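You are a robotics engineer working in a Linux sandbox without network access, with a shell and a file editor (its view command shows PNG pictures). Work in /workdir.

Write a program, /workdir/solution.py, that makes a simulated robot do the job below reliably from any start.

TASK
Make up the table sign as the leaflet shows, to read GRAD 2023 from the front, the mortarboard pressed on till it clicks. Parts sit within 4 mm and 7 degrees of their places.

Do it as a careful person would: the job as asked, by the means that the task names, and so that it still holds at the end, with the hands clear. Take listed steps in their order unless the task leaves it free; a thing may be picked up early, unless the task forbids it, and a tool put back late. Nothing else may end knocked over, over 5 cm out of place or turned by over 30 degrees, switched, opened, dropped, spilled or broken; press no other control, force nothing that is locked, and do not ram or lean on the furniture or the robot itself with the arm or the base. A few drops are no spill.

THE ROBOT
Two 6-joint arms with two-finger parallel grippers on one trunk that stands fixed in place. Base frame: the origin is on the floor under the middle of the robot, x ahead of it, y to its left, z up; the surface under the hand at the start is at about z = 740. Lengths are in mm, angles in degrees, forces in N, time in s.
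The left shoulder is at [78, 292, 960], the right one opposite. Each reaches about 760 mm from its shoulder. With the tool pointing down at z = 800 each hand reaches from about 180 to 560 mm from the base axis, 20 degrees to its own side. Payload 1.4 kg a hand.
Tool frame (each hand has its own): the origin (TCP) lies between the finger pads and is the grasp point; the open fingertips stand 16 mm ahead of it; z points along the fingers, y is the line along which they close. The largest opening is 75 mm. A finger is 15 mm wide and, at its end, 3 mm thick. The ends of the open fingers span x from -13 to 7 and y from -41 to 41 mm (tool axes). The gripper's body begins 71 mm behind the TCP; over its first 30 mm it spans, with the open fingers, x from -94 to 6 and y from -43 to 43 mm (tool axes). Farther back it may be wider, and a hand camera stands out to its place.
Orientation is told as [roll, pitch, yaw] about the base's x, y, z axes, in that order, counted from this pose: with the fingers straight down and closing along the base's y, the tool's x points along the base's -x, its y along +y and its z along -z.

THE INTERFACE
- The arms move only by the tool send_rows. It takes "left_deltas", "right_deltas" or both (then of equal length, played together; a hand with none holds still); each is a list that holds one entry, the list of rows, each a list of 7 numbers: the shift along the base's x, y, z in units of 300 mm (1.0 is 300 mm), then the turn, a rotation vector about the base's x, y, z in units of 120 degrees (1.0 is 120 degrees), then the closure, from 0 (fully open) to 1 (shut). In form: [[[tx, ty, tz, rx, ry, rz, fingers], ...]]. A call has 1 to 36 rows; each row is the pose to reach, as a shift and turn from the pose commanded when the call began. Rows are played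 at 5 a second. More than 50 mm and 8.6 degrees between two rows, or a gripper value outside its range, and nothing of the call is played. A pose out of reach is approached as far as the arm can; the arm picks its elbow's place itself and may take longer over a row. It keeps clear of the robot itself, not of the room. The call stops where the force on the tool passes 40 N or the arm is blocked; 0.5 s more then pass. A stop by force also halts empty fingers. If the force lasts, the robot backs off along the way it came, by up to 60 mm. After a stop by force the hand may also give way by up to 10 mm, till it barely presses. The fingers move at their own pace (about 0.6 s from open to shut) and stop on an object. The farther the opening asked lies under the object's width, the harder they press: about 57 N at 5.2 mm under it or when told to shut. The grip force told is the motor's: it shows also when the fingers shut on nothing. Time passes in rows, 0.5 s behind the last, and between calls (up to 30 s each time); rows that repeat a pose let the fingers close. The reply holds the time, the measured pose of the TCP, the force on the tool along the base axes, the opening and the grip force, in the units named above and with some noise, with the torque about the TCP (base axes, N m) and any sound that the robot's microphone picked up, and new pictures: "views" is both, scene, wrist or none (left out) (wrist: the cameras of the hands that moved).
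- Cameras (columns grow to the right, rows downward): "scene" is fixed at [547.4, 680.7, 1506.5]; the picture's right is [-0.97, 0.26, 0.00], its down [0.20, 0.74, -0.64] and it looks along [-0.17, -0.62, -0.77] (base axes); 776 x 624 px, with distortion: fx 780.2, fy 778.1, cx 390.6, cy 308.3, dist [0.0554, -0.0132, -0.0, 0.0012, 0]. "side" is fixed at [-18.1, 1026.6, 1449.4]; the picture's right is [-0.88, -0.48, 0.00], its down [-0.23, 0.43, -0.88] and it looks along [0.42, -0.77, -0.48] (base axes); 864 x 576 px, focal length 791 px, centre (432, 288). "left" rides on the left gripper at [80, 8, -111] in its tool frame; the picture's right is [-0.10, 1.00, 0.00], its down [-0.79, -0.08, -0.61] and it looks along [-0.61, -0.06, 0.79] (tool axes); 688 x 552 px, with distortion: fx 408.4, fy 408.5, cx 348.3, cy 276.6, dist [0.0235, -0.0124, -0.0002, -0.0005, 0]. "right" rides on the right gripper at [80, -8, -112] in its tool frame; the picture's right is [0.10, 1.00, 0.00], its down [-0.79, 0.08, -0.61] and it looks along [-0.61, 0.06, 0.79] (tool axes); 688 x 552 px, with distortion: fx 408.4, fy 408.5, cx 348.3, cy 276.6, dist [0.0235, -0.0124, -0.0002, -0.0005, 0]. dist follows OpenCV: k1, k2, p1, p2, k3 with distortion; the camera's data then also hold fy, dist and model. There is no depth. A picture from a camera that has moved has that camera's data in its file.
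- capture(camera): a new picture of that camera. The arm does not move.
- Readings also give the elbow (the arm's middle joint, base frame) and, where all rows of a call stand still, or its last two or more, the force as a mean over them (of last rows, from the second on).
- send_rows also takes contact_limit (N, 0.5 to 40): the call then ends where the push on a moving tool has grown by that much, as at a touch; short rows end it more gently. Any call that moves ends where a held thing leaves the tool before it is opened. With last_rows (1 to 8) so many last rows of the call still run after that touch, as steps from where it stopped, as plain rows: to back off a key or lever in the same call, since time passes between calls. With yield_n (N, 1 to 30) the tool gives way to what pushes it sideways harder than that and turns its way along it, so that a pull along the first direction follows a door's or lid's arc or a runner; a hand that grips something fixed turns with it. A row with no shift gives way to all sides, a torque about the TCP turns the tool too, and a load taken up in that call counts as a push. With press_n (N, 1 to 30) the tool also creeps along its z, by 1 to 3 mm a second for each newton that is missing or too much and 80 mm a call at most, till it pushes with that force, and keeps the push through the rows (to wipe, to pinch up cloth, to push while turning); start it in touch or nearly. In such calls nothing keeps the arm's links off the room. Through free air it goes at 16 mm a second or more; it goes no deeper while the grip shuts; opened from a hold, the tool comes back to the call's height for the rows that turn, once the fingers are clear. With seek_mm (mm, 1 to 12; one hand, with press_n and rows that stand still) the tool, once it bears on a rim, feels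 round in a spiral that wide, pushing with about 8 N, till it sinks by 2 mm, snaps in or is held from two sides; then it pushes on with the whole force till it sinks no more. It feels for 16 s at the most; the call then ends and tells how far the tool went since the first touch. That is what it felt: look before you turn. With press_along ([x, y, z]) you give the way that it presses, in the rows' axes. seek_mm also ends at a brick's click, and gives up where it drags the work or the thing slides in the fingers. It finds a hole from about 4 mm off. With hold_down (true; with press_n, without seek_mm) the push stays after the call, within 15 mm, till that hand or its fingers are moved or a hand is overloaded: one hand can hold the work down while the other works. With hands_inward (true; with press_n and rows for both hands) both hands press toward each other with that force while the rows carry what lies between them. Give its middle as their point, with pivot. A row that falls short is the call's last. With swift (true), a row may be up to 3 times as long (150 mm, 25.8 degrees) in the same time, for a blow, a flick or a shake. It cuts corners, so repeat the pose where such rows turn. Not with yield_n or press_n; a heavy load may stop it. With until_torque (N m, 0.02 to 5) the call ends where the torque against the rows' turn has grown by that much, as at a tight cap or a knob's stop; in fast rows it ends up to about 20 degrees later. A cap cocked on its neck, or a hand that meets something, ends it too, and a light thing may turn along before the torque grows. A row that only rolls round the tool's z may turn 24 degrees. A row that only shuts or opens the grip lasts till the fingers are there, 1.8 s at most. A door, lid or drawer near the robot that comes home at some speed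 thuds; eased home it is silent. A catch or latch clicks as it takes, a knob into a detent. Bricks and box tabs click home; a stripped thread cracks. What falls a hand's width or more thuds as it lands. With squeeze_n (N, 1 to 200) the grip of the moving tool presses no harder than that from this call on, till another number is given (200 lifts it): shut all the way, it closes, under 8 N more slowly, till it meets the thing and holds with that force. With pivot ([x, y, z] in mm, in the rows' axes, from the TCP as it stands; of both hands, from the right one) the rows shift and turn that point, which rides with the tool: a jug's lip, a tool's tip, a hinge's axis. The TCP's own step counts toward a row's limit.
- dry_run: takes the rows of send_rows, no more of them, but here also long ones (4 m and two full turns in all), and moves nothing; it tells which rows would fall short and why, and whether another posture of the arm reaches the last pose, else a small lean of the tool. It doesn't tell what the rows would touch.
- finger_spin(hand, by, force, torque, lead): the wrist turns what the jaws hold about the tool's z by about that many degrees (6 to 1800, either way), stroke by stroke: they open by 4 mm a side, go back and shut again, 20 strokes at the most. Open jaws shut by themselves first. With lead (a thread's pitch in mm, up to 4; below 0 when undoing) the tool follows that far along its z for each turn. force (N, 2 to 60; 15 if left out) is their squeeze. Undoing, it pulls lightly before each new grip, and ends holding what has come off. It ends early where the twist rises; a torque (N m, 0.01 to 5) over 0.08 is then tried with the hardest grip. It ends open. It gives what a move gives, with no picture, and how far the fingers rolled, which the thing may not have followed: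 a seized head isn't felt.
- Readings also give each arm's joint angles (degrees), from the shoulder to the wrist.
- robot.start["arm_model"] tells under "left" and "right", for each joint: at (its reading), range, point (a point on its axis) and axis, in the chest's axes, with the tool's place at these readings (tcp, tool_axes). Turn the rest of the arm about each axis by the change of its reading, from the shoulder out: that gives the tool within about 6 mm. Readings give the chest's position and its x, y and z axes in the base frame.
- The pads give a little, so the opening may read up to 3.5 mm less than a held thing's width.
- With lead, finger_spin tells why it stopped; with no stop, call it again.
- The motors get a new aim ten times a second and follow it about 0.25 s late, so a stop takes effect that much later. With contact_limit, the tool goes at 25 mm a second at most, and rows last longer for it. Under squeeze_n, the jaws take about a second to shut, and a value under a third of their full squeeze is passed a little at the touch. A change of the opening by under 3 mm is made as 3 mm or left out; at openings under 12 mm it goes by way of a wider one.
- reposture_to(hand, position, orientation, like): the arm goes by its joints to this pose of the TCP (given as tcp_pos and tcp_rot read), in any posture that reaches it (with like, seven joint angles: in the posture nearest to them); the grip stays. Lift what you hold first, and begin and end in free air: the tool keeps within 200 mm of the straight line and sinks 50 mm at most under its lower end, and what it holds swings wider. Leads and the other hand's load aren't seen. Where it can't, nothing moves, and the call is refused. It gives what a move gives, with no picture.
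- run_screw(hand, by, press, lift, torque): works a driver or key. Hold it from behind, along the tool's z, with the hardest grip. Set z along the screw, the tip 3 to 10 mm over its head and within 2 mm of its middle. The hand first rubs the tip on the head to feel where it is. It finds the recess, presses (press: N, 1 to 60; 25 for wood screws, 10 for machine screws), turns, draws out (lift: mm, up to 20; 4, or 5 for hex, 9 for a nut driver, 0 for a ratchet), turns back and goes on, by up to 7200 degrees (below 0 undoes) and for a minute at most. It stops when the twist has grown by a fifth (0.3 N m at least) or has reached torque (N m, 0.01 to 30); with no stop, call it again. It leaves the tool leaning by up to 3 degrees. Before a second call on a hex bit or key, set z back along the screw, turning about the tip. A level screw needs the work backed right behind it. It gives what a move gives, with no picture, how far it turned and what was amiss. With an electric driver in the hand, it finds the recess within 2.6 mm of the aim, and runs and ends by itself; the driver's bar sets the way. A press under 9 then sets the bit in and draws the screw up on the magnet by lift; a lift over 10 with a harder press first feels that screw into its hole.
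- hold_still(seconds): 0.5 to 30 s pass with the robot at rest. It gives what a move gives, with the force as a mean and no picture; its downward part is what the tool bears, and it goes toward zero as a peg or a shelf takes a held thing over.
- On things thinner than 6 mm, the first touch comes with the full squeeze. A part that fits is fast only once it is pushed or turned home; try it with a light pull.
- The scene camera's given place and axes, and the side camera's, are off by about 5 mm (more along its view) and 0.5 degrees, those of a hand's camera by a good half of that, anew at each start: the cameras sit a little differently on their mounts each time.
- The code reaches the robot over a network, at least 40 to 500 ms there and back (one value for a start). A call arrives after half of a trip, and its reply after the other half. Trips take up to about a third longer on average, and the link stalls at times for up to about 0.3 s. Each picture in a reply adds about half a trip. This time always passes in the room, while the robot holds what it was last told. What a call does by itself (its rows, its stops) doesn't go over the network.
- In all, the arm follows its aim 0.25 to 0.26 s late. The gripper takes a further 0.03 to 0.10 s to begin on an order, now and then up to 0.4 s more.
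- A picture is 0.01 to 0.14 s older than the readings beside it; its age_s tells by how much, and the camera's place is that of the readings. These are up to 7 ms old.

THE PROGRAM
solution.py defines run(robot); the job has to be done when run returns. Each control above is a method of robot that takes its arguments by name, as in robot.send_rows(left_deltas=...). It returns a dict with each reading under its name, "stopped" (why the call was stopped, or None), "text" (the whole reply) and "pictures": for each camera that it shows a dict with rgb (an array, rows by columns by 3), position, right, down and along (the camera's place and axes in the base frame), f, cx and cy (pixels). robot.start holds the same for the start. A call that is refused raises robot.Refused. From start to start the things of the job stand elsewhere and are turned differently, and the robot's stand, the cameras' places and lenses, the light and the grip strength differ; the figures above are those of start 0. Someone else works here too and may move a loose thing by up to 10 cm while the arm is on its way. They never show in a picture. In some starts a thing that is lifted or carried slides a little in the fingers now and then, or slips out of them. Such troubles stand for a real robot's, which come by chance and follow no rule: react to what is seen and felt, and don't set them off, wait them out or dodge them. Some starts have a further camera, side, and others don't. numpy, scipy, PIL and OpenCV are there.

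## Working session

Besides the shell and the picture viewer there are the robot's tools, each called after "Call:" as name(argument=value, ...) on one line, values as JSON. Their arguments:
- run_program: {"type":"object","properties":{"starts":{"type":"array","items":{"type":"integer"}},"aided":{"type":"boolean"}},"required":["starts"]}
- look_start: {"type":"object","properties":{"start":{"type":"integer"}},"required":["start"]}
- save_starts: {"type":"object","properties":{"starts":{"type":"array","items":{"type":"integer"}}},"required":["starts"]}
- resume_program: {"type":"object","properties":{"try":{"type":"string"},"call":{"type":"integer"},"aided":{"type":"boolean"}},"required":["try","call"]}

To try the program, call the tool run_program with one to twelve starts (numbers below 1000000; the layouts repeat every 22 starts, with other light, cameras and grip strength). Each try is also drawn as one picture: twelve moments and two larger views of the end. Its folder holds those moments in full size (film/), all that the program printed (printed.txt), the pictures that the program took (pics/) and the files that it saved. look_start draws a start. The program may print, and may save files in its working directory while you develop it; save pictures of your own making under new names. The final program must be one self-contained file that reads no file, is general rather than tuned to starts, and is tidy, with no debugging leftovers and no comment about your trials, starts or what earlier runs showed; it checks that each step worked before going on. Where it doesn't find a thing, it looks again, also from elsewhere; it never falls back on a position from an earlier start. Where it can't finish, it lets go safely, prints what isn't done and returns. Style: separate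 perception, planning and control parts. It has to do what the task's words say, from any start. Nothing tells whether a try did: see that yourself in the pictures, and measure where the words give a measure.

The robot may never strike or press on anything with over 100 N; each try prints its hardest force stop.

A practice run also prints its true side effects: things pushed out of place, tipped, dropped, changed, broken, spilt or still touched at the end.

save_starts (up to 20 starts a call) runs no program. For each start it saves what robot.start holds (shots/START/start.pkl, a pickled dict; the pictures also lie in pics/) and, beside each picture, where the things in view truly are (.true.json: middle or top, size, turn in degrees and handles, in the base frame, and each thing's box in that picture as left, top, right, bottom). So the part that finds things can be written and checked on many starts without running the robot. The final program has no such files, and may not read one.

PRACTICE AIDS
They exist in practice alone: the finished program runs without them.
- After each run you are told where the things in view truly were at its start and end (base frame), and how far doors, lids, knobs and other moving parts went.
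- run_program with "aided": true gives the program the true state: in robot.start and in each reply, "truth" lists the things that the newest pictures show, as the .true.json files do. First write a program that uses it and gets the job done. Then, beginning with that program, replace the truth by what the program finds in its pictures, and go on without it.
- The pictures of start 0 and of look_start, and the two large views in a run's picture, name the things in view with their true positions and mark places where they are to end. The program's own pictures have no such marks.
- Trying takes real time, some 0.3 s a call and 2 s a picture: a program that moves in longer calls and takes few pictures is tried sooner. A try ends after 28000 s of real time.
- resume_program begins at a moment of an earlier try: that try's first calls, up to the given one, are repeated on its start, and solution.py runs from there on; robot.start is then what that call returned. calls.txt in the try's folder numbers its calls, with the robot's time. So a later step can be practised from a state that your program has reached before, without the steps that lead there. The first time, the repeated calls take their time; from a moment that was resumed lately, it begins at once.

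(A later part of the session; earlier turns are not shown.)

```bash
cd /workdir; cat src/e_world.py
```

```text
# ======================================================================================
# Perception: where everything is
# ======================================================================================

# Standard deviations of a pose's step: shifts along x, y, z and turns about them.
ON_TABLE = (20, 20, 0.15, 0.1, 0.1, 20)
NUDGED = (2, 2, 0.01, 0.01, 0.01, 2)
ANY_WAY = (5, 5, 5, 6, 6, 6)
IN_SEAT = (0.3, 0.2, 1.5, 1, 1, 1)
WANDER = (0.7, 0.7, 0.7, 0.18, 0.18, 0.18)
FIT_FLOOR = (0.08, 0.08, 0.25, 0.08, 0.08, 0.05)

TABLE_AREA = ((130, -690), (820, 690))
GOOD_FIT, SURE_FIT, GOOD_LIKENESS = 0.55, 0.85, 0.6
VAGUE = 7.0


def variances(deviations):
    return np.diag(np.square(deviations, dtype=float))


class Frame:
    """A camera or a thing: a pose that is known against a parent, or against the base."""

    def __init__(self, parent=None, local=None):
        self.parent, self.local = parent, local

    @property
    def pose(self):
        return self.local if self.parent is None else self.parent.pose @ self.local


class Thing(Frame):
    def __init__(self, kind):
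        super().__init__()
        self.kind, self.shape = kind, shape_of(kind)
        self.colour = {"plinth": NAVY, "cap": BLACK}.get(kind, GOLD if kind.isalpha() else WHITE)
        self.handled = False

    @property
    def known(self):
        return self.local is not None and (self.parent is None or isinstance(self.parent, Arm)
                                           or self.parent.known)

    @property
    def middle(self):
        return apply(self.pose, self.shape.centre)


class Estimator:
    """A Kalman filter over poses and over the arms' errors, six numbers to a block."""

    def __init__(self):
        self.blocks = {}
        self.covariance = np.zeros((0, 0))

    def add(self, owner, name, deviations):
        size = len(self.covariance)
        self.blocks[owner, name] = slice(size, size + 6)
        self.covariance = np.pad(self.covariance, (0, 6))
        self.loosen(owner, name, variances(deviations))

    def loosen(self, owner, name, covariance, keep=1.0):
        """Keeps that share of what is known of a block, and adds to its uncertainty."""
        block = self.blocks[owner, name]
        self.covariance[block] *= keep
        self.covariance[:, block] *= keep
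        self.covariance[block, block] += covariance

    def jacobian(self, frame):
        """How a frame's pose in the base depends on the blocks."""
        J = np.zeros((6, len(self.covariance)))
        if isinstance(frame, Arm):
            joints = tool_jacobian(frame.hand, frame.q)
            J[:, self.blocks[frame, "offsets"]] = joints
            J[:, self.blocks[frame, "flex"]] = joints * gravity_levers(frame.hand, frame.q)
            J[:, self.blocks[frame, "base"]] = lever(frame.read[:3, 3] - frame.base[:3, 3])
            J[:, self.blocks[frame, "wander"]] = np.eye(6)
        elif frame.parent is None:
            J[:, self.blocks[frame, "local"]] = np.eye(6)
        else:
            parent = frame.parent.pose
            J = lever(parent[:3, :3] @ frame.local[:3, 3]) @ self.jacobian(frame.parent)
            J[:, self.blocks[frame, "local"]] = in_axes(parent)
        return J

    def relative(self, frame, viewer):
        """A frame's pose in the viewer's frame, and how that depends on the blocks."""
        seen, eye = frame.pose, viewer.pose
        J = self.jacobian(frame) - lever(seen[:3, 3] - eye[:3, 3]) @ self.jacobian(viewer)
        return inverse(eye) @ seen, in_axes(eye).T @ J

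    def predict(self, frame, viewer):
        T, J = self.relative(frame, viewer)
        return T, J @ self.covariance @ J.T + 1e-6 * np.eye(6)

    @staticmethod
    def _softened(fit):
        soften = np.linalg.inv(np.eye(6) + fit.information @ variances(FIT_FLOOR))
        return soften @ fit.information, soften @ fit.gradient

    def surprise(self, frame, viewer, fit):
        """The squared Mahalanobis distance between a fit and what was expected."""
        T, expected = self.predict(frame, viewer)
        H, gradient = self._softened(fit)
        pull = H @ difference(fit.pose, T) + gradient
        return pull @ np.linalg.solve(H @ expected @ H + H + 1e-4 * np.eye(6), pull)

    def absorb(self, frame, viewer, fit):
        H, gradient = self._softened(fit)
        total = np.zeros(len(self.covariance))
        for _ in range(2):
            T, J = self.relative(frame, viewer)
            spread = self.covariance @ J.T
            gain = spread @ np.linalg.inv(np.eye(6) + H @ J @ spread)
            step = gain @ (H @ (difference(fit.pose, T) + J @ total) + gradient) - total
            total += step
            for (owner, name), block in self.blocks.items():
                value = getattr(owner, name)
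                if value is not None and step[block].any():
                    setattr(owner, name,
                            nudged(value, step[block]) if value.ndim == 2 else value + step[block])
        self.covariance -= gain @ H @ spread.T
        self.covariance = (self.covariance + self.covariance.T) / 2


class World:
    """The arms, cameras and things, kept up to date from readings and pictures."""

    def __init__(self, start):
        self.random = np.random.default_rng(0)
        self.filter = Estimator()
        self.arms = {hand: Arm(hand) for hand in HANDS}
        for arm in self.arms.values():
            arm.take(start)
            self.filter.add(arm, "offsets", (1.0, 0.8, 0.8, 1.8, 1.8, 1.8))
            self.filter.add(arm, "flex", (0.01, 0.1, 0.1, 0.2, 0.25, 0.1))
            self.filter.add(arm, "base", (5, 5, 4, 0.5, 0.5, 0.5))
            self.filter.add(arm, "wander", WANDER)
        self.plinth = Thing("plinth")
        self.parts = [Thing(kind) for kind, _ in SEATS]
        self.things = [self.plinth] + self.parts
        for thing in self.things:
            self.filter.add(thing, "local", ON_TABLE)
        self.leaflet = Thing("leaflet")
        self.cameras = {}
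        for name, data in start["pictures"].items():
            self._add_camera(Picture(name, data))

    def _add_camera(self, picture):
        arm = self.arms.get(picture.camera)
        camera = self.cameras[picture.camera] = Frame(arm, picture.told)
        if arm is None:
            self.filter.add(camera, "local", (7, 7, 7, 0.5, 0.5, 0.5))
            return
        camera.local = inverse(arm.read) @ picture.told
        self.filter.add(camera, "local", (3.5, 2.5, 3.5, 0.25, 0.25, 0.25))
        fit = fit_fingers(picture, arm.opening, *self.filter.predict(arm, camera), self.random)
        if fit.score > GOOD_FIT:
            self.filter.absorb(arm, camera, fit)

    def take(self, reply):
        """Takes in the arms' readings; what was learnt of an arm's small errors fades as it moves."""
        for arm in self.arms.values():
            before = arm.q
            arm.take(reply)
            keep = np.exp(-abs(arm.q - before).max() / 25 - 0.01)
            arm.wander = arm.wander * keep
            self.filter.loosen(arm, "wander", (1 - keep ** 2) * variances(WANDER), keep)
            part = self.held(arm.hand)
            if part is not None:
                self.filter.loosen(part, "local", 0.01 * self._stir(part))

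    def put(self, thing, parent, local, deviations):
        """Gives a thing a new pose; the deviations are in its parent's axes."""
        thing.parent, thing.local = parent, local
        self.filter.loosen(thing, "local", variances(deviations), keep=0.0)

    def lose(self, thing):
        thing.parent = thing.local = None

    def attach(self, part, hand, grasp):
        """A hand has shut on a part, which squares it and centres it between the pads."""
        local = inverse(self.arms[hand].pose) @ part.pose
        local = turn(np.cross(local[:3, :3] @ grasp[:3, 1], Y) / RAD) @ local
        local = shift(y=-(local @ grasp)[1, 3]) @ local
        self.put(part, self.arms[hand], local, (2, 0.4, 2, 0.8, 3, 0.8))
        part.handled = True

    def held(self, hand):
        return next((part for part in self.parts if part.parent is self.arms[hand]), None)

    def occupant(self, step):
        """The part that sits in the seat of a step as it should, or None."""
        kind, seat = SEATS[step]
        middle = shift(*shape_of(kind).centre)
        return next((part for part in self.parts if part.kind == kind and part.parent is self.plinth
                     and is_near(part.local @ middle, seat @ middle, 3.2, 6.0)), None)

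    def bodies(self, without=()):
        """The shapes and poses of the things whose place is known."""
        return [(thing.shape, thing.pose) for thing in self.things + [self.leaflet]
                if thing.known and thing not in without]

    # ----- Following things from picture to picture

    def develop(self, camera, data):
        picture = Picture(camera, data)
        if camera in HANDS:
            tool = inverse(self.cameras[camera].local)
            picture.hide([apply(tool, points)
                          for points in gripper_screens(camera, self.arms[camera].opening)])
        return picture

    def _screens(self, picture, without=()):
        """What may hide things from the camera, in its frame."""
        bodies = self.bodies(without) + [body for hand, arm in self.arms.items()
                                         if hand != picture.camera for body in arm.bodies()]
        back = inverse(self.cameras[picture.camera].pose)
        return [(shape, back @ T) for shape, T in bodies]

    def _in_view(self, picture, thing):
        """Points of a thing that are in plain view, and their share of the side that it shows."""
        T = inverse(self.cameras[picture.camera].pose) @ thing.pose
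        points, normals = (part[::len(part) // 150] for part in thing.shape.surface)
        points = apply(T, points)
        points = points[((normals @ T[:3, :3].T) * points).sum(1) < 0]
        shown = points[picture.shows(points)]
        shown = shown[~hidden(shown, self._screens(picture, [thing]), 1.0)]
        return shown, len(shown) / max(len(points), 1)

    def share_in_view(self, picture, thing):
        return self._in_view(picture, thing)[1]

    def observe(self, picture, first=()):
        """Brings the world up to date with a picture, and tells how well each thing in it fits."""
        scores = {}
        seated = [self.occupant(step) for step in range(len(SEATS))]
        others = [thing for thing in self.things if thing.known and thing not in [*seated, *first]]
        # Things in full view go first: a piece of a thing is easily taken for another piece.
        others.sort(key=lambda thing: self.share_in_view(picture, thing) < 0.8)
        for thing in [*first, *others]:
            share = self.share_in_view(picture, thing) if thing.known else 0
            least = 0.12 if thing in first or thing is self.plinth else 0.5
            if share < least or (share < 0.8 and thing in others and self._is_vague(picture, thing)):
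                continue
            score = self._refit(picture, thing, persist=thing in first)
            if score:
                scores[thing] = score
                if thing.kind == "cap":
                    self._find_tassel(picture, thing)
            elif (share > 0.6 and thing not in seated and thing.parent in (None, *scores)
                  and self._is_gone(picture, thing)):
                self.lose(thing)
        for part in seated if scores.get(self.plinth, 0) > 0.7 else ():
            if part is not None and self._lacks_paint(picture, part):
                self.lose(part)
        self.search(picture)
        return scores

    def _lacks_paint(self, picture, part):
        """Whether a seated part's place is in view and doesn't have its colour."""
        points, share = self._in_view(picture, part)
        if share < 0.6:
            return False
        bright, yellow = picture.tones_at(points[None], 1.0)[0].T
        painted = {GOLD: yellow > 0.3, WHITE: bright + yellow > -0.9, BLACK: bright < -0.2}
        return painted[part.colour].mean() < 0.25

    def _is_vague(self, picture, thing):
        covariance = self.filter.predict(thing, self.cameras[picture.camera])[1]
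        return covariance[0, 0] + covariance[1, 1] > VAGUE ** 2

    def _look_for(self, picture, thing, within):
        """How like a thing the picture is near its place, and where it shows the thing's middle."""
        back = inverse(self.cameras[picture.camera].pose)
        shape = thing.shape
        patch = Patch(picture, apply(back, thing.middle), shape.radius + within, shape.grain,
                      back[:3, 2], self._screens(picture, [thing]))
        likeness, found = patch.match(shape, back @ thing.pose)
        return likeness, found - patch.centre, patch.axes[:, :2]

    def _is_gone(self, picture, thing):
        likeness, offset, _ = self._look_for(picture, thing, 10)
        return likeness < GOOD_LIKENESS - 0.1 or np.linalg.norm(offset) > 12

    def _narrowed(self, picture, thing, T, covariance):
        """A vague pose and its covariance, once the thing's look has been matched in the picture."""
        likeness, offset, axes = self._look_for(picture, thing, 45)
        if likeness < GOOD_LIKENESS:
            return T, covariance
        H = axes.T @ lever(T[:3, :3] @ thing.shape.centre)[:3]
        gain = covariance @ H.T @ np.linalg.inv(H @ covariance @ H.T + thing.shape.grain ** 2 * np.eye(2))
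        return nudged(T, gain @ axes.T @ offset), covariance - gain @ H @ covariance

    def _find_tassel(self, picture, cap):
        """Turns the square cap by quarters till its cord lies where the picture shows it."""
        T = inverse(self.cameras[picture.camera].pose) @ cap.pose
        cord = lattice((-1.5, -25, BOARD_TOP + 0.5), (1.5, -9, BOARD_TOP + 0.5), 0.75)
        cords = apply(T @ rot_z([0, 90, 180, 270]), cord)
        points = cords.reshape(-1, 3)
        shown = picture.shows(points) & ~hidden(points, self._screens(picture, [cap]), 1.0)
        yellow = picture.tones_at(cords, 0.5)[..., 1] * shown.reshape(4, -1)
        yellow = np.percentile(yellow, 80, axis=1)
        if T[:3, 2] @ T[:3, 3] < 0 and yellow.max() > np.sort(yellow)[-2] + 0.2:
            cap.local = cap.local @ rot_z(90 * yellow.argmax())

    def _stir(self, thing):
        """How a thing may have been nudged or have slid, in its parent's axes."""
        if thing.parent is self.plinth:
            return variances((0.4, 0.3, 2.5, 1.2, 1.2, 0.8))
        if thing.parent is not None:
            return variances((2.5, 0.2, 2.5, 0.5, 5, 0.5))
        return variances(NUDGED if lies_flat(thing) else ANY_WAY)

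    def _refit(self, picture, thing, persist):
        """Fits a thing near its pose, farther off only if need be, and gives the fit's score."""
        camera = self.cameras[picture.camera]
        screens = self._screens(picture, [thing])
        T, covariance = self.filter.predict(thing, camera)
        if self._is_vague(picture, thing):
            T, covariance = self._narrowed(picture, thing, T, covariance)
        axes = in_axes(inverse(camera.pose) @ (thing.parent.pose if thing.parent else np.eye(4)))
        stir = self._stir(thing)
        # Seen edge on, a character fits wrong poses nearly as well as its own.
        edge_on = thing.kind in OUTLINES and abs(unit(apply(T, thing.shape.centre)) @ T[:3, 1]) < 0.3
        best = None
        for widen in (0.05,) if edge_on else (0.1, 1, 4, 9) if persist else (0.1, 1):
            loose = covariance + widen * axes @ stir @ axes.T
            fit = fit_shape(picture, thing.shape, T, loose, screens, self.random)
            if fit is None:
                break
            if best is None or fit.score > best.score + 0.07:
                best = fit
            if best.score > 0.72:
                break
        if best is None or best.score < GOOD_FIT:
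            return 0.0
        for _ in range(3):
            if self.filter.surprise(thing, camera, best) < 30:
                break
            if edge_on:
                return 0.0
            self.filter.loosen(thing, "local", stir)
            stir = 4 * stir
        self.filter.absorb(thing, camera, best)
        return best.score

    # ----- Searching for things

    def search(self, picture):
        """Looks in the seats and all over the table for the things whose place isn't known."""
        for step, (kind, seat) in enumerate(SEATS):
            part = next((part for part in self.parts if part.kind == kind and part.handled
                         and part.local is None), None)
            if part is not None and self.plinth.known and self.occupant(step) is None:
                self.put(part, self.plinth, seat, IN_SEAT)
                if self.share_in_view(picture, part) < 0.4 or self._refit(picture, part, False) < 0.65:
                    self.lose(part)
        for colour in (NAVY, GOLD, WHITE, BLACK):
            group = [thing for thing in self.things if thing.colour == colour]
            for spot in self._spots(picture, colour) if any(t.local is None for t in group) else ():
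                wanted = [thing for thing in group if thing.local is None]
                if not wanted or any(shape.distance(apply(inverse(T), spot[None]))[0] < 5
                                     for shape, T in self.bodies()):
                    continue
                kind, fit, flat = self.identify(picture, spot, group, wanted)
                thing = next((thing for thing in wanted if thing.kind == kind), None)
                if thing is not None:
                    self._enter(picture, thing, fit, flat)

    def confirm(self, picture, thing):
        """Whether a close picture bears out what a thing is and how it lies; if not, it is put right."""
        group = [one for one in self.things if one.colour == thing.colour]
        kind, fit, flat = self.identify(picture, thing.middle, group, [thing], without=[thing])
        if kind == thing.kind:
            found = self.cameras[picture.camera].pose @ fit.pose
            if any(is_near(T, thing.pose, 6, 10) for T in found @ thing.shape.symmetries):
                return True
        self.lose(thing)
        loose = [one for one in group if one.kind == kind and one.parent is None]
        if loose:
            self._enter(picture, min(loose, key=lambda one: one.known), fit, flat)
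        return False

    def _enter(self, picture, thing, fit, flat):
        camera = self.cameras[picture.camera]
        T = camera.pose @ fit.pose
        if flat:
            self.put(thing, None, laid_flat(thing.shape, T), ON_TABLE)
        else:
            self.put(thing, None, T, (20, 20, 8, 15, 15, 20))
        self.filter.absorb(thing, camera, fit)
        if thing.kind == "cap":
            self._find_tassel(picture, thing)

    def _spots(self, picture, colour):
        """Places on the table where the picture shows unexplained patches of a colour."""
        eye = self.cameras[picture.camera].pose
        step = 6
        xs, ys = (np.arange(low, high, step) for low, high in zip(*TABLE_AREA))
        table = np.stack(np.meshgrid(xs, ys, [TABLE_Z + 1], indexing="ij"), -1)[:, :, 0]
        points = apply(inverse(eye), table)
        free = picture.shows(points)
        free[free] = ~hidden(points[free], self._screens(picture), 3.0)
        bright, yellow = np.moveaxis(picture.tones_at(points, 3.0), -1, 0)
        plain = free & (abs(bright) < 0.5) & (abs(yellow) < 0.2)
        bright = bright - (ndimage.gaussian_filter(bright * plain, 10)
                           / (ndimage.gaussian_filter(1.0 * plain, 10) + 0.01))
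        likely, width, least, height = {
            NAVY: ((yellow < -0.22) & (bright < -0.3), 7, 0.3, 50),
            GOLD: (yellow > 0.4, 3, 0.2, 12),
            WHITE: ((bright > 0.2) & (abs(yellow) < 0.3), 2.5, 0.1, 15),
            BLACK: ((bright < -0.5) & (abs(yellow) < 0.22), 3, 0.4, 18)}[colour]
        density = ndimage.gaussian_filter(1.0 * (likely & free), width)
        peaks = (density == ndimage.maximum_filter(density, int(3 * width))) & (density > least)
        spots = table[peaks][np.argsort(-density[peaks])]
        spots += (eye[:3, 3] - spots) * height / (eye[2, 3] - TABLE_Z)
        return spots[:14]

    def identify(self, picture, spot, group, wanted, without=()):
        """Which kind of the group lies at a spot, with its fit and whether it lies flat."""
        camera = self.cameras[picture.camera]
        back = inverse(camera.pose)
        screens = self._screens(picture, without)
        first = group[0].shape
        patch = Patch(picture, apply(back, spot), 1.6 * first.radius, first.grain, back[:3, 2],
                      screens)
        handled = {thing.kind for thing in wanted if thing.handled}
        matches = []
        for kind in dict.fromkeys(thing.kind for thing in group):
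            shape = shape_of(kind)
            for rest in shape.rests if kind in handled else shape.rests[:1]:
                turns = rot_z(np.arange(0, 360, 12)) @ rest
                tried = [(*patch.match(shape, back @ turned), turned) for turned in turns]
                tried.sort(key=lambda match: -match[0])
                matches += [(*match, kind) for match in tried[:2]]
        matches.sort(key=lambda match: -match[0])
        best = (0, None, None, False)
        for likeness, middle, turned, kind in matches[:4]:
            if likeness < max(GOOD_LIKENESS - 0.15, matches[0][0] - 0.12):
                break
            shape = shape_of(kind)
            ray = apply(camera.pose, middle) - camera.pose[:3, 3]
            height = apply(shape.resting(turned), shape.centre)[2]
            middle = camera.pose[:3, 3] + ray * (height - camera.pose[2, 3]) / ray[2]
            for flat in (True, False) if kind in handled else (True,):
                fit = self._fit_new(picture, shape, shape.resting(turned, *middle[:2]), flat, screens)
                if fit is None or fit.score < GOOD_FIT:
                    continue
                likeness = patch.match(shape, fit.pose)[0]
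                merit = likeness + 0.5 * fit.score - 0.05 * (not flat)
                if likeness > GOOD_LIKENESS and merit > best[0]:
                    best = (merit, kind, fit, flat)
        return best[1:]

    def _fit_new(self, picture, shape, T, flat, screens):
        camera = self.cameras[picture.camera]
        eye = camera.pose
        middle = apply(T, shape.centre)
        J = lever(middle - eye[:3, 3]) @ self.filter.jacobian(camera)
        # The match has fixed the middle on a ray: what the camera's error leaves open is the
        # depth along that ray and the lean.
        error = J @ self.filter.covariance @ J.T
        ray = unit(middle - eye[:3, 3])
        slide = np.diag([0.0, 0, 0, 1, 1, 0])
        slide[:3, 2] = ray / ray[2]
        reach = 1.5 * shape.grain
        covariance = slide @ error @ slide.T + variances(
            (reach, reach, 0.2, 0.2, 0.2, 5) if flat else (reach, reach, 6, 12, 12, 6))
        axes = in_axes(eye).T @ lever(T[:3, 3] - middle)
        return fit_shape(picture, shape, inverse(eye) @ T, axes @ covariance @ axes.T, screens,
                         self.random)

    def find_leaflet(self, pictures):
        """Places the leaflet where its pale margin stands out best from what lies round it."""
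        sides = [((0, -200), (0, 200), (-1, 0)), ((297, -200), (297, 200), (1, 0)),
                 ((10, -210), (287, -210), (0, -1)), ((10, 210), (287, 210), (0, 1))]
        rim = np.vstack([np.linspace(a, b, 12) for a, b, _ in sides])
        outward = np.repeat([normal for _, _, normal in sides], 12, axis=0)

        def contrast(places, gap):
            T = rot_z(places[:, 2]) @ rot_y(30)
            T[:, :3, 3] = np.c_[places[:, :2], np.full(len(places), TABLE_Z)]
            sheets = [np.c_[np.zeros(len(rim)), (rim + sign * gap * outward)[:, ::-1]]
                      for sign in (-1, 1)]
            total = np.zeros(len(places))
            for picture in pictures:
                back = inverse(self.cameras[picture.camera].pose) @ T
                inner, outer = (apply(back, sheet) for sheet in sheets)
                step = (picture.tones_at(inner, gap) - picture.tones_at(outer, gap)).sum(-1)
                total += (np.clip(step, -0.2, 0.4) * picture.shows(inner) * picture.shows(outer)).sum(1)
            return total

        places = lattice((560, -320, -24), (800, 320, 24), 12)
        for gap in (14, 8, 5):
            merit = contrast(places, gap)
            best = places[np.argsort(-merit)[:12]]
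            places = (best[:, None] + lattice((-1, -1, -1), (1, 1, 1), 0.5) * (0.7 * gap, 0.7 * gap,
                                                                               0.4 * gap)).reshape(-1, 3)
        if merit.max() > 6:
            self.leaflet.local = shift(*best[0, :2], TABLE_Z) @ rot_z(best[0, 2])


def nearest_rest(shape, T):
    """The way of resting that a pose is nearest to, and the angle from it."""
    cosines = [rest[2, :3] @ T[2, :3] for rest in shape.rests]
    return shape.rests[np.argmax(cosines)], np.arccos(min(max(cosines), 1.0)) / RAD


def laid_flat(shape, T):
    """The resting pose on the table that is nearest to a pose."""
    rest, _ = nearest_rest(shape, T)
    spin = T[:3, :3] @ rest[:3, :3].T
    angle = heading((spin[0, 0] + spin[1, 1], spin[1, 0] - spin[0, 1]))
    return shape.resting(rot_z(angle) @ rest, *apply(T, shape.centre)[:2])


def lies_flat(thing):
    return is_near(thing.pose, laid_flat(thing.shape, thing.pose), 2, 2)
```

```bash
cd /workdir; cat src/f_space.py
```

```text
# ======================================================================================
# Planning: room to move
# ======================================================================================

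FAR = 60.0
TRANSIT_GAP = 22.0
ARM_BERTH = 18.0
PARKED = np.array([-20.0, -5.0, 100.0, 78.0, 90.0, -20.0])

Load = collections.namedtuple("Load", "shape local")


def block(low, high):
    return Shape(low, high, lambda points: box_distance(points, low, high)), np.eye(4)


# The table, the robot's stand and trunk, and the wall.
FIXTURES = [block((-900, -1500, 0), (1500, 1500, TABLE_Z)),
            block((-900, -560, 0), (170, 560, 880)),
            block((-900, -520, 0), (140, 520, 1020)),
            block((950, -1500, 0), (1500, 1500, 2500))]


def swollen(shape, by):
    return Shape(shape.low - by, shape.high + by, lambda points: shape.distance(points) - by)


def gaps_to(bodies, points, radii=0.0):
    """For each stack of balls, how far it is from the nearest of the bodies, up to FAR."""
    reach = FAR + np.max(radii)
    radii = np.broadcast_to(radii, points.shape[:-1])
    gaps = np.full(len(points), FAR)
    lows, highs = points.min(1), points.max(1)
    for shape, T in bodies:
        corners = apply(T, shell(shape.low, shape.high, 1e9))
        near = ((lows < corners.max(0) + reach) & (highs > corners.min(0) - reach)).all(1)
        local = apply(inverse(T), points[near])
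        gap = box_distance(local, shape.low, shape.high) - radii[near]
        close = gap < FAR / 2
        gap[close] = shape.distance(local[close]) - radii[near][close]
        gaps[near] = np.minimum(gaps[near], gap.min(1))
    return gaps


def gripper_gaps(bodies, tools, opening):
    """The clearance of a gripper at a stack of poses; its rear is given a wider berth."""
    balls = gripper_balls(round(opening))
    berth = 0.03 * np.linalg.norm(balls[:, [0, 2]] - (0, 16), axis=1)
    return gaps_to(bodies, apply(tools, balls[:, :3]), balls[:, 3] + berth)


class Space:
    """The room that an arm has among some bodies, with its opening and what it holds."""

    def __init__(self, arm, bodies, opening, load=None):
        self.arm, self.bodies, self.opening, self.load = arm, bodies + FIXTURES, opening, load

    def gaps(self, qs):
        """The clearance at each row of joint readings."""
        frames = self.arm.frames(qs)
        elbow, end, wrist = frames[1:4, :, :3, 3]
        motor = wrist + 58 * frames[2, :, :3, 0]
        links = np.stack([0.5 * elbow + 0.5 * end, 0.25 * elbow + 0.75 * end, end, wrist, motor], 1)
        gaps = np.minimum(gripper_gaps(self.bodies, frames[-1], self.opening),
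                          gaps_to(self.bodies, links, 55.0))
        if self.load is not None:
            hull = apply(frames[-1] @ self.load.local, self.load.shape.hull)
            gaps = np.minimum(gaps, gaps_to(self.bodies, hull))
        return gaps

    def raised(self, q):
        """Readings that hold the tool higher than q does, and nearer the shoulder."""
        T = self.arm.frames(q)[-1]
        inward = unit((60, 300 * side_of(self.arm.hand), T[2, 3]) - T[:3, 3])
        moves = [shift(*(up * Z + back * inward)) @ T
                 for up, back in ((50, 0), (110, 0), (110, 60), (180, 60), (0, 80))]
        qs = self.arm.angles(np.array(moves + [T @ shift(z=-70)]))
        return list(qs[joint_room(qs) > 2])

    def route(self, goal, random):
        """Joint readings to pass, in straight legs, from here to the goal; None if barred."""
        start = self.arm.q
        ends = np.array([start, goal])
        end_gaps = self.gaps(ends)
        end_points = self.arm.frames(ends)[-1][:, :3, 3]

        def is_free(a, b):
            qs = np.linspace(a, b, int(abs(b - a).max() / 2.5) + 2)
            away = np.linalg.norm(self.arm.frames(qs)[-1][:, None, :3, 3] - end_points, axis=-1)
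            needed = np.minimum(TRANSIT_GAP, (0.8 * end_gaps - 1 + 0.25 * away).min(1))
            return np.all(self.gaps(qs) >= needed)

        vias = self.raised(start) + self.raised(goal) + self.raised((start + goal) / 2) + [PARKED]
        for extra in (0, 25, 60):
            drawn = (random.uniform(np.minimum(start, goal) - 25, np.maximum(start, goal) + 25,
                                    (4 * extra + 1, 6)))
            drawn = drawn[(joint_room(drawn) > 5) & (self.gaps(drawn) > TRANSIT_GAP)][:extra]
            route = shortest_route([start, goal] + vias + list(drawn), is_free)
            if route is not None:
                return route
        return None


def shortest_route(nodes, is_free):
    """The shortest way from the first node to the second, testing legs only as they are needed."""
    nodes = np.array(nodes)
    lengths = np.linalg.norm((nodes[:, None] - nodes) * (1, 1, 1, 0.6, 0.6, 0.3), axis=-1) + 10
    tested = set()
    for _ in range(150):
        before = csgraph.dijkstra(lengths, indices=0, return_predecessors=True)[1]
        if before[1] < 0:
            break
        chain = [1]
        while chain[0] != 0:
            chain.insert(0, before[chain[0]])
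        for leg in set(zip(chain, chain[1:])) - tested:
            if not is_free(*nodes[list(leg)]):
                lengths[leg] = lengths[leg[::-1]] = 0
                break
            tested.add(leg)
        else:
            return nodes[chain[1:]]
    return None


# ======================================================================================
# Planning: ways to take hold
# ======================================================================================

TIP_HEIGHT = 3.0

# The tool's pose in the thing's frame, the width that it grips, the opening with which it comes
# and goes, and a cost.
Grasp = collections.namedtuple("Grasp", "local width opening cost")


def jaws(point, closing, outward, width, gapes, cost=0.0, pad=9.0):
    """The grasps, either way round, that pinch a point from the outward side."""
    return [Grasp(pose(np.c_[np.cross(outward, y), y, -outward], point + pad * outward), width,
                  min(width + gape, FULL_OPENING), cost + 3.0 * i)
            for y in (closing, -closing) for i, gape in enumerate(gapes)]


def leaning(axis, toward, angle):
    return axis * np.cos(angle * RAD) + toward * np.sin(angle * RAD)


@functools.lru_cache(None)
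def seating_grasps(kind):
    """The grasps with which a part can be set in its seat."""
    if kind == "cap":
        middle = Z * (BOARD_LOW + BOARD_TOP) / 2
        return [grasp for lean in range(-50, 51, 10) for grasp in
                jaws(middle, X, leaning(Z, Y, lean), 2 * BOARD, (21, 10), abs(lean) / 8, pad=5.0)]
    top = Z * (shape_of(kind).high[2] - 9)
    return [grasp for lean in range(-40, 41, 10) for grasp in
            jaws(top, Y, leaning(Z, X, lean), 2 * HALF_THICKNESS, (14,), abs(lean) / 5, pad=0.0)]


@functools.lru_cache(None)
def picking_grasps(kind):
    """The grasps with which a part can be taken from the table, however it rests."""
    grasps = list(seating_grasps(kind))
    if kind == "cap":
        for angle, lean in itertools.product((-50, 50), range(-40, 41, 20)):
            closing = leaning(X, Y, angle)
            outward = leaning(-Z, np.cross(Z, closing), lean)
            grasps += jaws(Z * 2.5, closing, outward, 2 * CROWN, (20,), 5.0)
        for side, lean in itertools.product((-X, X), range(0, 51, 10)):
            beside_tassel = Z * (BOARD_LOW + BOARD_TOP) / 2 + 14 * side
            grasps += jaws(beside_tassel, Y, leaning(Z, side, lean), 2 * BOARD, (21,), 8.0, pad=5.0)
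        return grasps
    half, _, height = shape_of(kind).high
    for face, lean in itertools.product((-Y, Y), (*range(-50, 41, 10), 45, 50)):
        depth = TIP_HEIGHT - HALF_THICKNESS + 7 * (np.cos(lean * RAD) + abs(np.sin(lean * RAD)))
        for z, cost in ((FOOT / 2 + 1, 0.0), (height - 0.75 * half, 6.0)):
            grasps += jaws(z * Z + depth * face, X, leaning(face, -Z, lean), 2 * half, (22, 10),
                           cost + abs(lean - 20) / 15)
    for angle in range(50, 311, 20):
        foot = np.array([(half - 10) * np.sin(angle * RAD), 0, FOOT / 2 + 1])
        grasps += jaws(foot, Y, leaning(Z, X, angle), 2 * HALF_THICKNESS, (20,), 3.0, pad=5.0)
    return grasps


@functools.lru_cache(None)
def sliding_grasps():
    """The grasps by which the plinth is slid: across its upper tier, or between two slots."""
    grasps = []
    for lean in range(-45, 46, 15):
        for x in range(-120, 121, 40):
            grasps += jaws(np.array([x, 30, UPPER_TIER - 14]), Y, leaning(Z, X, lean), 60.0, (15,),
                           abs(x) / 20)
        for x in (-66, 0, 66) if abs(lean) >= 30 else ():
            grasps += jaws(np.array([x, 30, UPPER_TIER + 3.5]), X, leaning(Z, Y, lean), 13.4, (24,),
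                           6 + abs(x) / 10)
    return grasps
```

```bash
cd /workdir; cat src/g_plans.py
```

```text
# ======================================================================================
# Planning: the moves of the job
# ======================================================================================

HOVER = 55.0
LEAST_ROOM = 4.0
LEAST_GAP = 1.5
STAND_OFF = 50.0
DROP = 2.0

Reach = collections.namedtuple("Reach", "merit hand grasp")
Handover = collections.namedtuple("Handover", "merit q grasp")
Place = collections.namedtuple("Place", "merit pose tool leads_on")
Slide = collections.namedtuple("Slide", "merit reach goal in_the_way")


def best_first(options):
    return sorted(options, key=lambda option: -option.merit)


def nominal_room(hand, tools):
    return joint_room(joint_angles(hand, tools))


def reach_merits(room, cost):
    return np.where(room > LEAST_ROOM, np.minimum(room, 20) - cost, -np.inf)


def sign_at(T, steps):
    """The bodies of the plinth at a pose, with the parts of so many steps in their seats."""
    return [(shape_of("plinth"), T)] + [(shape_of(kind), T @ seat) for kind, seat in SEATS[:steps]]


def sweep(start, goal):
    """The poses through which the plinth passes on its way to a goal."""
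    distance, angle = apart(goal, start)
    shares = np.linspace(0, 1, int(max(distance / 20, angle / 6)) + 2)
    return np.array([between(start, goal, share) for share in shares])


def grasp_gaps(bodies, T, grasps):
    """The clearance of each grasp on a thing at T, as the hand comes down on it."""
    gaps = np.zeros(len(grasps))
    for opening in {grasp.opening for grasp in grasps}:
        which = [i for i, grasp in enumerate(grasps) if grasp.opening == opening]
        tools = np.array([shift(z=z) @ T @ grasps[i].local for i in which for z in (0, 18, 45)])
        gaps[which] = gripper_gaps(bodies, tools, opening).reshape(-1, 3).min(1)
    return gaps


@functools.lru_cache(None)
def free_seating_grasps(step):
    """The seating grasps for a step that keep clear of the sign as it stands by then."""
    kind, seat = SEATS[step]
    grasps = seating_grasps(kind)
    gaps = grasp_gaps(sign_at(np.eye(4), step), seat, grasps)
    return [grasp for grasp, gap in zip(grasps, gaps) if gap > 3]


@functools.lru_cache(None)
def meeting_poses(hand):
    """Easy poses of a tool in the room between the arms, with their joint readings."""
    random = np.random.default_rng(1)
    tools = np.tile(np.eye(4), (80000, 1, 1))
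    tools[:, :3, :3] = Rotation.from_quat(random.standard_normal((len(tools), 4))).as_matrix()
    tools[:, :3, 3] = random.uniform((260, -300, 820), (580, 300, 980), (len(tools), 3))
    qs = joint_angles(hand, tools)
    easy = (joint_room(qs) > 12) & (tools[:, 2, 2] < 0.1)
    return tools[easy], qs[easy]


class Planner:
    """Chooses grasps, handovers, places and viewpoints for the world as it is believed to be."""

    def __init__(self, world):
        self.world, self.arms, self.random = world, world.arms, np.random.default_rng(2)

    def load(self, hand):
        part = self.world.held(hand)
        return part and Load(part.shape, part.local)

    def space(self, hand, opening):
        """The room that a hand has now, the other arm included."""
        bodies = self.world.bodies([self.world.held(hand)]) + [
            (swollen(shape, ARM_BERTH), T) for shape, T in self.arms[other(hand)].bodies()]
        return Space(self.arms[hand], bodies, opening, self.load(hand))

    def route(self, hand, q, opening):
        if not joint_room(q) > 0:
            return None
        return self.space(hand, opening).route(q, self.random)

    # ----- Grasps

    def reaches(self, shape, T, grasps, bodies, hands=HANDS):
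        """The ways, best first, in which a hand can come down on a thing at T among some bodies."""
        tools = T @ np.array([grasp.local for grasp in grasps])
        found = []
        for hand in hands:
            room = np.minimum(*(joint_room(self.arms[hand].angles(shift(z=z) @ tools))
                                for z in (0, HOVER)))
            found += [Reach(merit, hand, grasp) for grasp, merit
                      in zip(grasps, reach_merits(room, [grasp.cost for grasp in grasps]))
                      if merit > -np.inf]
        gaps = grasp_gaps([(shape, T)] + FIXTURES, T, [reach.grasp for reach in found])
        found = [reach for reach, gap in zip(found, gaps) if gap > LEAST_GAP]
        gaps = grasp_gaps(bodies, T, [reach.grasp for reach in found])
        return best_first(reach._replace(merit=reach.merit + min(gap, 10))
                          for reach, gap in zip(found, gaps) if gap > LEAST_GAP)

    def picks(self, part):
        return self.reaches(part.shape, part.pose, picking_grasps(part.kind),
                            self.world.bodies([part]))

    def still_free(self, thing, planned, reach):
        """Whether a reach that was planned for a thing at one pose does for it as it lies now."""
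        return (thing.known and is_near(thing.pose, planned, 25, 15)
                and bool(self.reaches(thing.shape, thing.pose, [reach.grasp],
                                      self.world.bodies([thing]), [reach.hand])))

    def can_seat(self, step, hand, grasp):
        """Whether a hand can set the part that it holds in its seat without a new grasp."""
        closing = X if SEATS[step][0] == "cap" else Y
        return (abs(grasp.local[:3, 1] @ closing) > 0.9
                and bool(self.seatings(step, self.world.plinth.pose, [grasp], [hand])))

    def seatings(self, step, plinth, grasps=None, hands=HANDS):
        """The ways to set the part of a step in its seat, with the plinth at a pose."""
        kind, seat = SEATS[step]
        bodies = sign_at(plinth, step) + self.world.bodies(self.world.things)
        return self.reaches(shape_of(kind), plinth @ seat, grasps or free_seating_grasps(step),
                            bodies, hands)

    @staticmethod
    def deliveries(kind, picks, seatings):
        """The picks, best first, that lead to a seating at once or by way of the other hand."""
        found = []
        for pick in picks:
            direct = [seating.merit + 10 for seating in seatings
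                      if seating.hand == pick.hand and seating.grasp is pick.grasp]
            far_from_top = (pick.grasp.local[2, 2] > 0.3 if kind == "cap" else
                            apply(pick.grasp.local, 9 * Z)[2] < 2 * FOOT)
            passed = [seating.merit for seating in seatings
                      if seating.hand != pick.hand and far_from_top]
            if direct + passed:
                found.append(pick._replace(merit=pick.merit + max(direct + passed)))
        return best_first(found)

    def delivery(self, part, step):
        """The best pick from which a part gets to its seat, or None."""
        seatings = self.seatings(step, self.world.plinth.pose)
        found = []
        for pick in self.deliveries(part.kind, self.picks(part), seatings)[:16]:
            if any(s.hand == pick.hand and s.grasp is pick.grasp for s in seatings):
                return pick
            handover = self.handover(part, pick.hand, pick.grasp, seatings)
            if handover is not None:
                found.append(pick._replace(merit=pick.merit + handover.merit))
            if len(found) == 5:
                break
        return max(found, key=lambda pick: pick.merit, default=None)

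    # ----- Passing a part from hand to hand

    def handover(self, part, giver, held, seatings):
        """The best way for the other hand to take a part over with a seating grasp, or None."""
        taker = other(giver)
        bodies = self.world.bodies([part])
        tools, qs = meeting_poses(giver)
        poses = tools @ inverse(held.local)
        middles = apply(poses, part.shape.centre[None])
        below = middles * (1, 1, 0) + (TABLE_Z + 20) * Z
        large = self.world.bodies(self.world.parts) + FIXTURES[1:]
        safety = 0.2 * gaps_to(large, below, 40.0) - 0.04 * (middles[:, 0, 2] - TABLE_Z)
        found = []
        for seating in [seating for seating in seatings if seating.hand == taker][:5]:
            grasp = seating.grasp
            way_in = np.array([grasp.local @ shift(z=-back) for back in (0, 15, 30, STAND_OFF)])
            if gripper_gaps([(gripper_shape(held.opening), held.local)], way_in,
                            grasp.opening).min() < 8:
                continue
            taking = joint_angles(taker, poses @ grasp.local)
            room = np.minimum(joint_room(qs), joint_room(taking))
            travel = abs(qs - PARKED).sum(1) + abs(np.nan_to_num(taking) - PARKED).sum(1)
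            merits = np.minimum(room, 25) + safety - 0.01 * travel + seating.merit
            order = np.argsort(-np.where(room > 10, merits, -np.inf))[:min(60, np.sum(room > 10))]
            for chunk in np.array_split(order, 4) if len(order) >= 4 else ():
                i = next((i for i in chunk[self._can_meet(
                    giver, tools[chunk], held, poses[chunk] @ grasp.local, grasp, bodies)]), None)
                if i is not None:
                    found.append(Handover(merits[i], self.arms[giver].angles(tools[i]), grasp))
                    break
        return max(found, key=lambda handover: handover.merit, default=None)

    def _can_meet(self, giver, giving, held, taking, grasp, bodies):
        """Which pairs of tool poses leave both hands room to come and go."""
        free = np.ones(len(giving), bool)
        for hand, tools, opening in ((giver, giving, held.opening),
                                     (other(giver), taking, grasp.opening)):
            for back in (0, STAND_OFF):
                qs = self.arms[hand].angles(tools @ shift(z=-back))
                free &= joint_room(qs) > 6
                if free.any():
                    free[free] = Space(self.arms[hand], bodies, opening).gaps(qs[free]) > 25
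        return free

    # ----- Setting a part down in a better place

    def resting_place(self, part, step, hand, grasp, slide=None):
        """The best place to lay a part that is held with this grasp, or None.

        If it can't be laid flat, it is set down at a tilt and left to settle.
        """
        for tilt in (0, 20, -20, 40, -40, 60, -60):
            as_if = grasp._replace(local=grasp.local @ shift(z=9) @ rot_y(tilt) @ shift(z=-9))
            place = self._flat_place(part, step, hand, as_if, slide)
            if place is not None:
                lowest = apply(place.tool @ inverse(grasp.local), part.shape.hull)[:, 2].min()
                return place._replace(merit=place.merit - abs(tilt),
                                      tool=shift(z=max(TABLE_Z - lowest, 0) + DROP) @ place.tool)
        return None

    def _flat_place(self, part, step, hand, grasp, slide):
        plinth = self.world.plinth.pose
        way = sweep(plinth, slide.goal) if slide else [plinth]
        loose = self.world.bodies([part, self.world.plinth])
        taken = loose + [(self.world.plinth.shape, T) for T in way] + FIXTURES[1:]
        spots = lattice((250, -450, 0), (610, 450, 0), 30)
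        free = gaps_to(taken, spots[:, None] + (TABLE_Z + 8) * Z, part.shape.radius)
        spots, free = spots[free > 12], free[free > 12]
        turns = np.array([part.shape.resting(rot_z(angle) @ rest) for rest in part.shape.rests
                          if (rest @ grasp.local)[2, 2] < -0.5 for angle in range(0, 360, 20)])
        if not len(turns):
            return None
        poses = np.tile(turns, (len(spots), 1, 1))
        poses[:, :3, 3] += np.repeat(spots, len(turns), axis=0)
        room = np.minimum(*(nominal_room(hand, shift(z=z) @ poses @ grasp.local) for z in (0, HOVER)))
        merits = (reach_merits(room - 4, 0) + 0.2 * np.repeat(np.minimum(free, 40), len(turns))
                  - 0.01 * np.linalg.norm(poses[:, :3, 3] - part.pose[:3, 3], axis=1)
                  - 0.5 * apply(poses, part.shape.centre[None])[:, 0, 2] + 0.5 * TABLE_Z)
        poses, merits = poses[merits > -np.inf], merits[merits > -np.inf]
        if not len(poses):
            return None

        seatings = self.seatings(step, way[-1])
        grasps = [g for g in picking_grasps(part.kind) if (turns @ g.local)[:, 2, 2].min() < -0.6]
        onward = self.deliveries(part.kind, [Reach(-g.cost, h, g) for g in grasps for h in HANDS],
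                                 seatings)
        stopover = -100 - 0.1 * np.linalg.norm(poses[:, :2, 3] - (350, 0), axis=1)
        merits = merits + np.max([stopover] + [pick.merit + reach_merits(
            nominal_room(pick.hand, poses @ pick.grasp.local) - 4, 0) for pick in onward[:40]], 0)
        order = np.argsort(-merits)
        fallback = None
        for i in np.r_[order[:10], order[10:600:10]]:
            if self.reaches(part.shape, shift(z=DROP) @ poses[i], [grasp], self.world.bodies([part]),
                            [hand]):
                picks = self.reaches(part.shape, poses[i], grasps, loose + sign_at(way[-1], step))
                place = Place(merits[i], poses[i], poses[i] @ grasp.local,
                              bool(self.deliveries(part.kind, picks, seatings)))
                if place.leads_on:
                    return place
                fallback = fallback or place
        return fallback

    def relocation(self, part, step, slide=None):
        """The best pick for laying a part in a better place, or None."""
        picks = self.picks(part)
        found = []
        for pick in picks[:3] + picks[3::max(len(picks) // 12, 1)]:
            place = self.resting_place(part, step, pick.hand, pick.grasp, slide)
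            if place is not None:
                found.append(pick._replace(merit=pick.merit + place.merit + 100 * place.leads_on))
            if sum(pick.merit > 100 for pick in found) == 3:
                break
        return max(found, key=lambda pick: pick.merit, default=None)

    # ----- Sliding the plinth to where the hands reach all its seats

    @staticmethod
    def seat_merits(poses, step):
        """How well each hand reaches a step's seat, for a stack of poses of the plinth."""
        merits = {hand: np.full(len(poses), -np.inf) for hand in HANDS}
        for grasp in free_seating_grasps(step):
            tools = poses @ SEATS[step][1] @ grasp.local
            cramped = tools[:, 0, 3] < 340
            cramped[cramped] = gripper_gaps(FIXTURES[1:], tools[cramped], grasp.opening) < 12
            for hand in HANDS:
                room = np.minimum(*(nominal_room(hand, shift(z=z) @ tools) for z in (0, HOVER)))
                merits[hand] = np.maximum(merits[hand], reach_merits(room - 3 - 90 * cramped,
                                                                     2 * grasp.cost))
        return merits

    def seats_in_reach(self, steps, plinth, spare=0.0):
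        return all(max(self.seat_merits(plinth[None], step).values()) > spare
                   and self.seatings(step, plinth) for step in steps)

    def slide(self, parts):
        """The best move of the plinth, given the parts that are left by step, or None."""
        plinth, leaflet = self.world.plinth, self.world.bodies(self.world.things)
        now = plinth.pose
        places = lattice((330, -100, -60), (470, 100, 60), 20)
        goals = rot_z(places[:, 2] + heading(now[:, 0]))
        goals[:, :3, 3] = np.c_[places[:, :2], np.full(len(places), now[2, 3])]
        merits = -0.02 * np.linalg.norm(goals[:, :3, 3] - now[:3, 3], axis=1) - 0.06 * abs(places[:, 2])
        merits -= 100 * (gaps_to(FIXTURES[1:] + leaflet, apply(goals, plinth.shape.hull)) < 30)
        picks = {step: self.reaches(part.shape, part.pose, picking_grasps(part.kind), leaflet)
                 for step, part in parts.items() if part.known}
        for step in parts:
            by_hand = self.seat_merits(goals, step)
            either = np.maximum(*by_hand.values())
            takers = {other(pick.hand) for pick in picks.get(step, ()) if pick.merit > 15}
            merits = merits + 0.4 * np.max([either - 12] + [by_hand[hand] for hand in takers], 0)

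        reaches = self.reaches(plinth.shape, now, sliding_grasps(), self.world.bodies([plinth]))
        holds = np.array([reach.merit + reach_merits(nominal_room(
            reach.hand, goals @ reach.grasp.local) - 4, 0) for reach in reaches]).reshape(-1, len(goals))
        merits += 0.3 * (holds.max(0, initial=-np.inf) - 45)
        bother = {step: 4 if self.picks(parts[step]) else 40 for step in picks}
        best = Slide(-np.inf, None, None, None)
        for i in np.argsort(-merits)[:min(np.sum(merits > -50), 150)]:
            way, reach = sweep(now, goals[i]), reaches[holds[:, i].argmax()]
            if merits[i] > best.merit and self._can_slide(reach, way):
                in_the_way = [step for step in picks
                              if self._in_the_way(parts[step], step, picks[step], way)]
                merit = merits[i] - sum(bother[step] for step in in_the_way)
                if merit > best.merit and self.seats_in_reach(parts, goals[i], 3):
                    best = Slide(merit, reach, goals[i], in_the_way)
        return best if best.reach else None

    def _can_slide(self, reach, way):
        plinth, arm = self.world.plinth, self.arms[reach.hand]
        fixed = self.world.bodies(self.world.things)
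        gaps = gaps_to(fixed + FIXTURES[1:], apply(way, plinth.shape.hull))
        qs = arm.angles(way @ reach.grasp.local)
        return (gaps.min() > min(gaps[0] - 1, 25) and joint_room(qs).min() > LEAST_ROOM
                and Space(arm, fixed, reach.grasp.opening).gaps(qs).min() > 25)

    def _in_the_way(self, part, step, picks, way):
        """Whether the plinth would run into a part, or the sign would hem it in."""
        gaps = gaps_to([(self.world.plinth.shape, np.eye(4))],
                       apply(inverse(way) @ part.pose, part.shape.hull))
        grasps = [pick.grasp for pick in picks[:12]]
        return (gaps.min() < min(gaps[0] - 1, 20)
                or not np.any(grasp_gaps(sign_at(way[-1], step), part.pose, grasps) > 8))

    # ----- Viewpoints

    def viewpoints(self, hand, target, distance, facing=None, watched=None):
        """Joint readings, best first, from which a hand's camera sees a point well.

        With facing, the point lies on a flat thing with that normal, to be seen from either side.
        """
        arm, count = self.arms[hand], 6000
        mount = self.world.cameras[hand].local
        yaw, pitch, roll = self.random.uniform((-150, -30, -50), (150, 65, 50), (count, 3)).T
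        tools = rot_z(yaw) @ rot_y(-pitch) @ rot_x(roll) @ DOWN
        spots = self.random.uniform((-0.3, -0.4, 1), (0.3, -0.18, 1), (count, 3))
        depths = self.random.uniform(0.9, 1.9, count)
        spots = apply(mount, spots * distance * depths[:, None])
        tools[:, :3, 3] = target - (tools[:, :3, :3] @ spots[..., None])[..., 0]
        eyes = apply(tools, mount[None, :3, 3])[:, 0]
        sights = unit(eyes - target)
        qs = joint_angles(hand, tools)
        merits = (reach_merits(joint_room(qs) - 4, 12 * depths)
                  - 0.02 * abs(np.nan_to_num(qs) - arm.q).sum(1))
        if facing is None:
            merits += 20 * np.minimum(sights[:, 2], 0.85)
        else:
            merits += 30 * np.minimum(abs(sights @ facing), 0.75) - 20 * abs(sights[:, 2] - 0.5)
        merits[tools[:, 2, 3] < TABLE_Z + 80] = -np.inf
        order = np.argsort(-merits)[:np.sum(merits > -np.inf)]
        screens = self.world.bodies([watched]) + self.arms[other(hand)].bodies()
        lines = target + np.linspace(0.15, 0.9, 16)[:, None] * (eyes[order] - target)[:, None]
        order = order[gaps_to(screens, lines) > 10]
        space = self.space(hand, FULL_OPENING)
        for first in range(0, len(order), 50):
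            qs = arm.angles(tools[order[first:first + 50]])
            qs = qs[joint_room(qs) > LEAST_ROOM]
            yield from qs[space.gaps(qs) > 32] if len(qs) else ()
```

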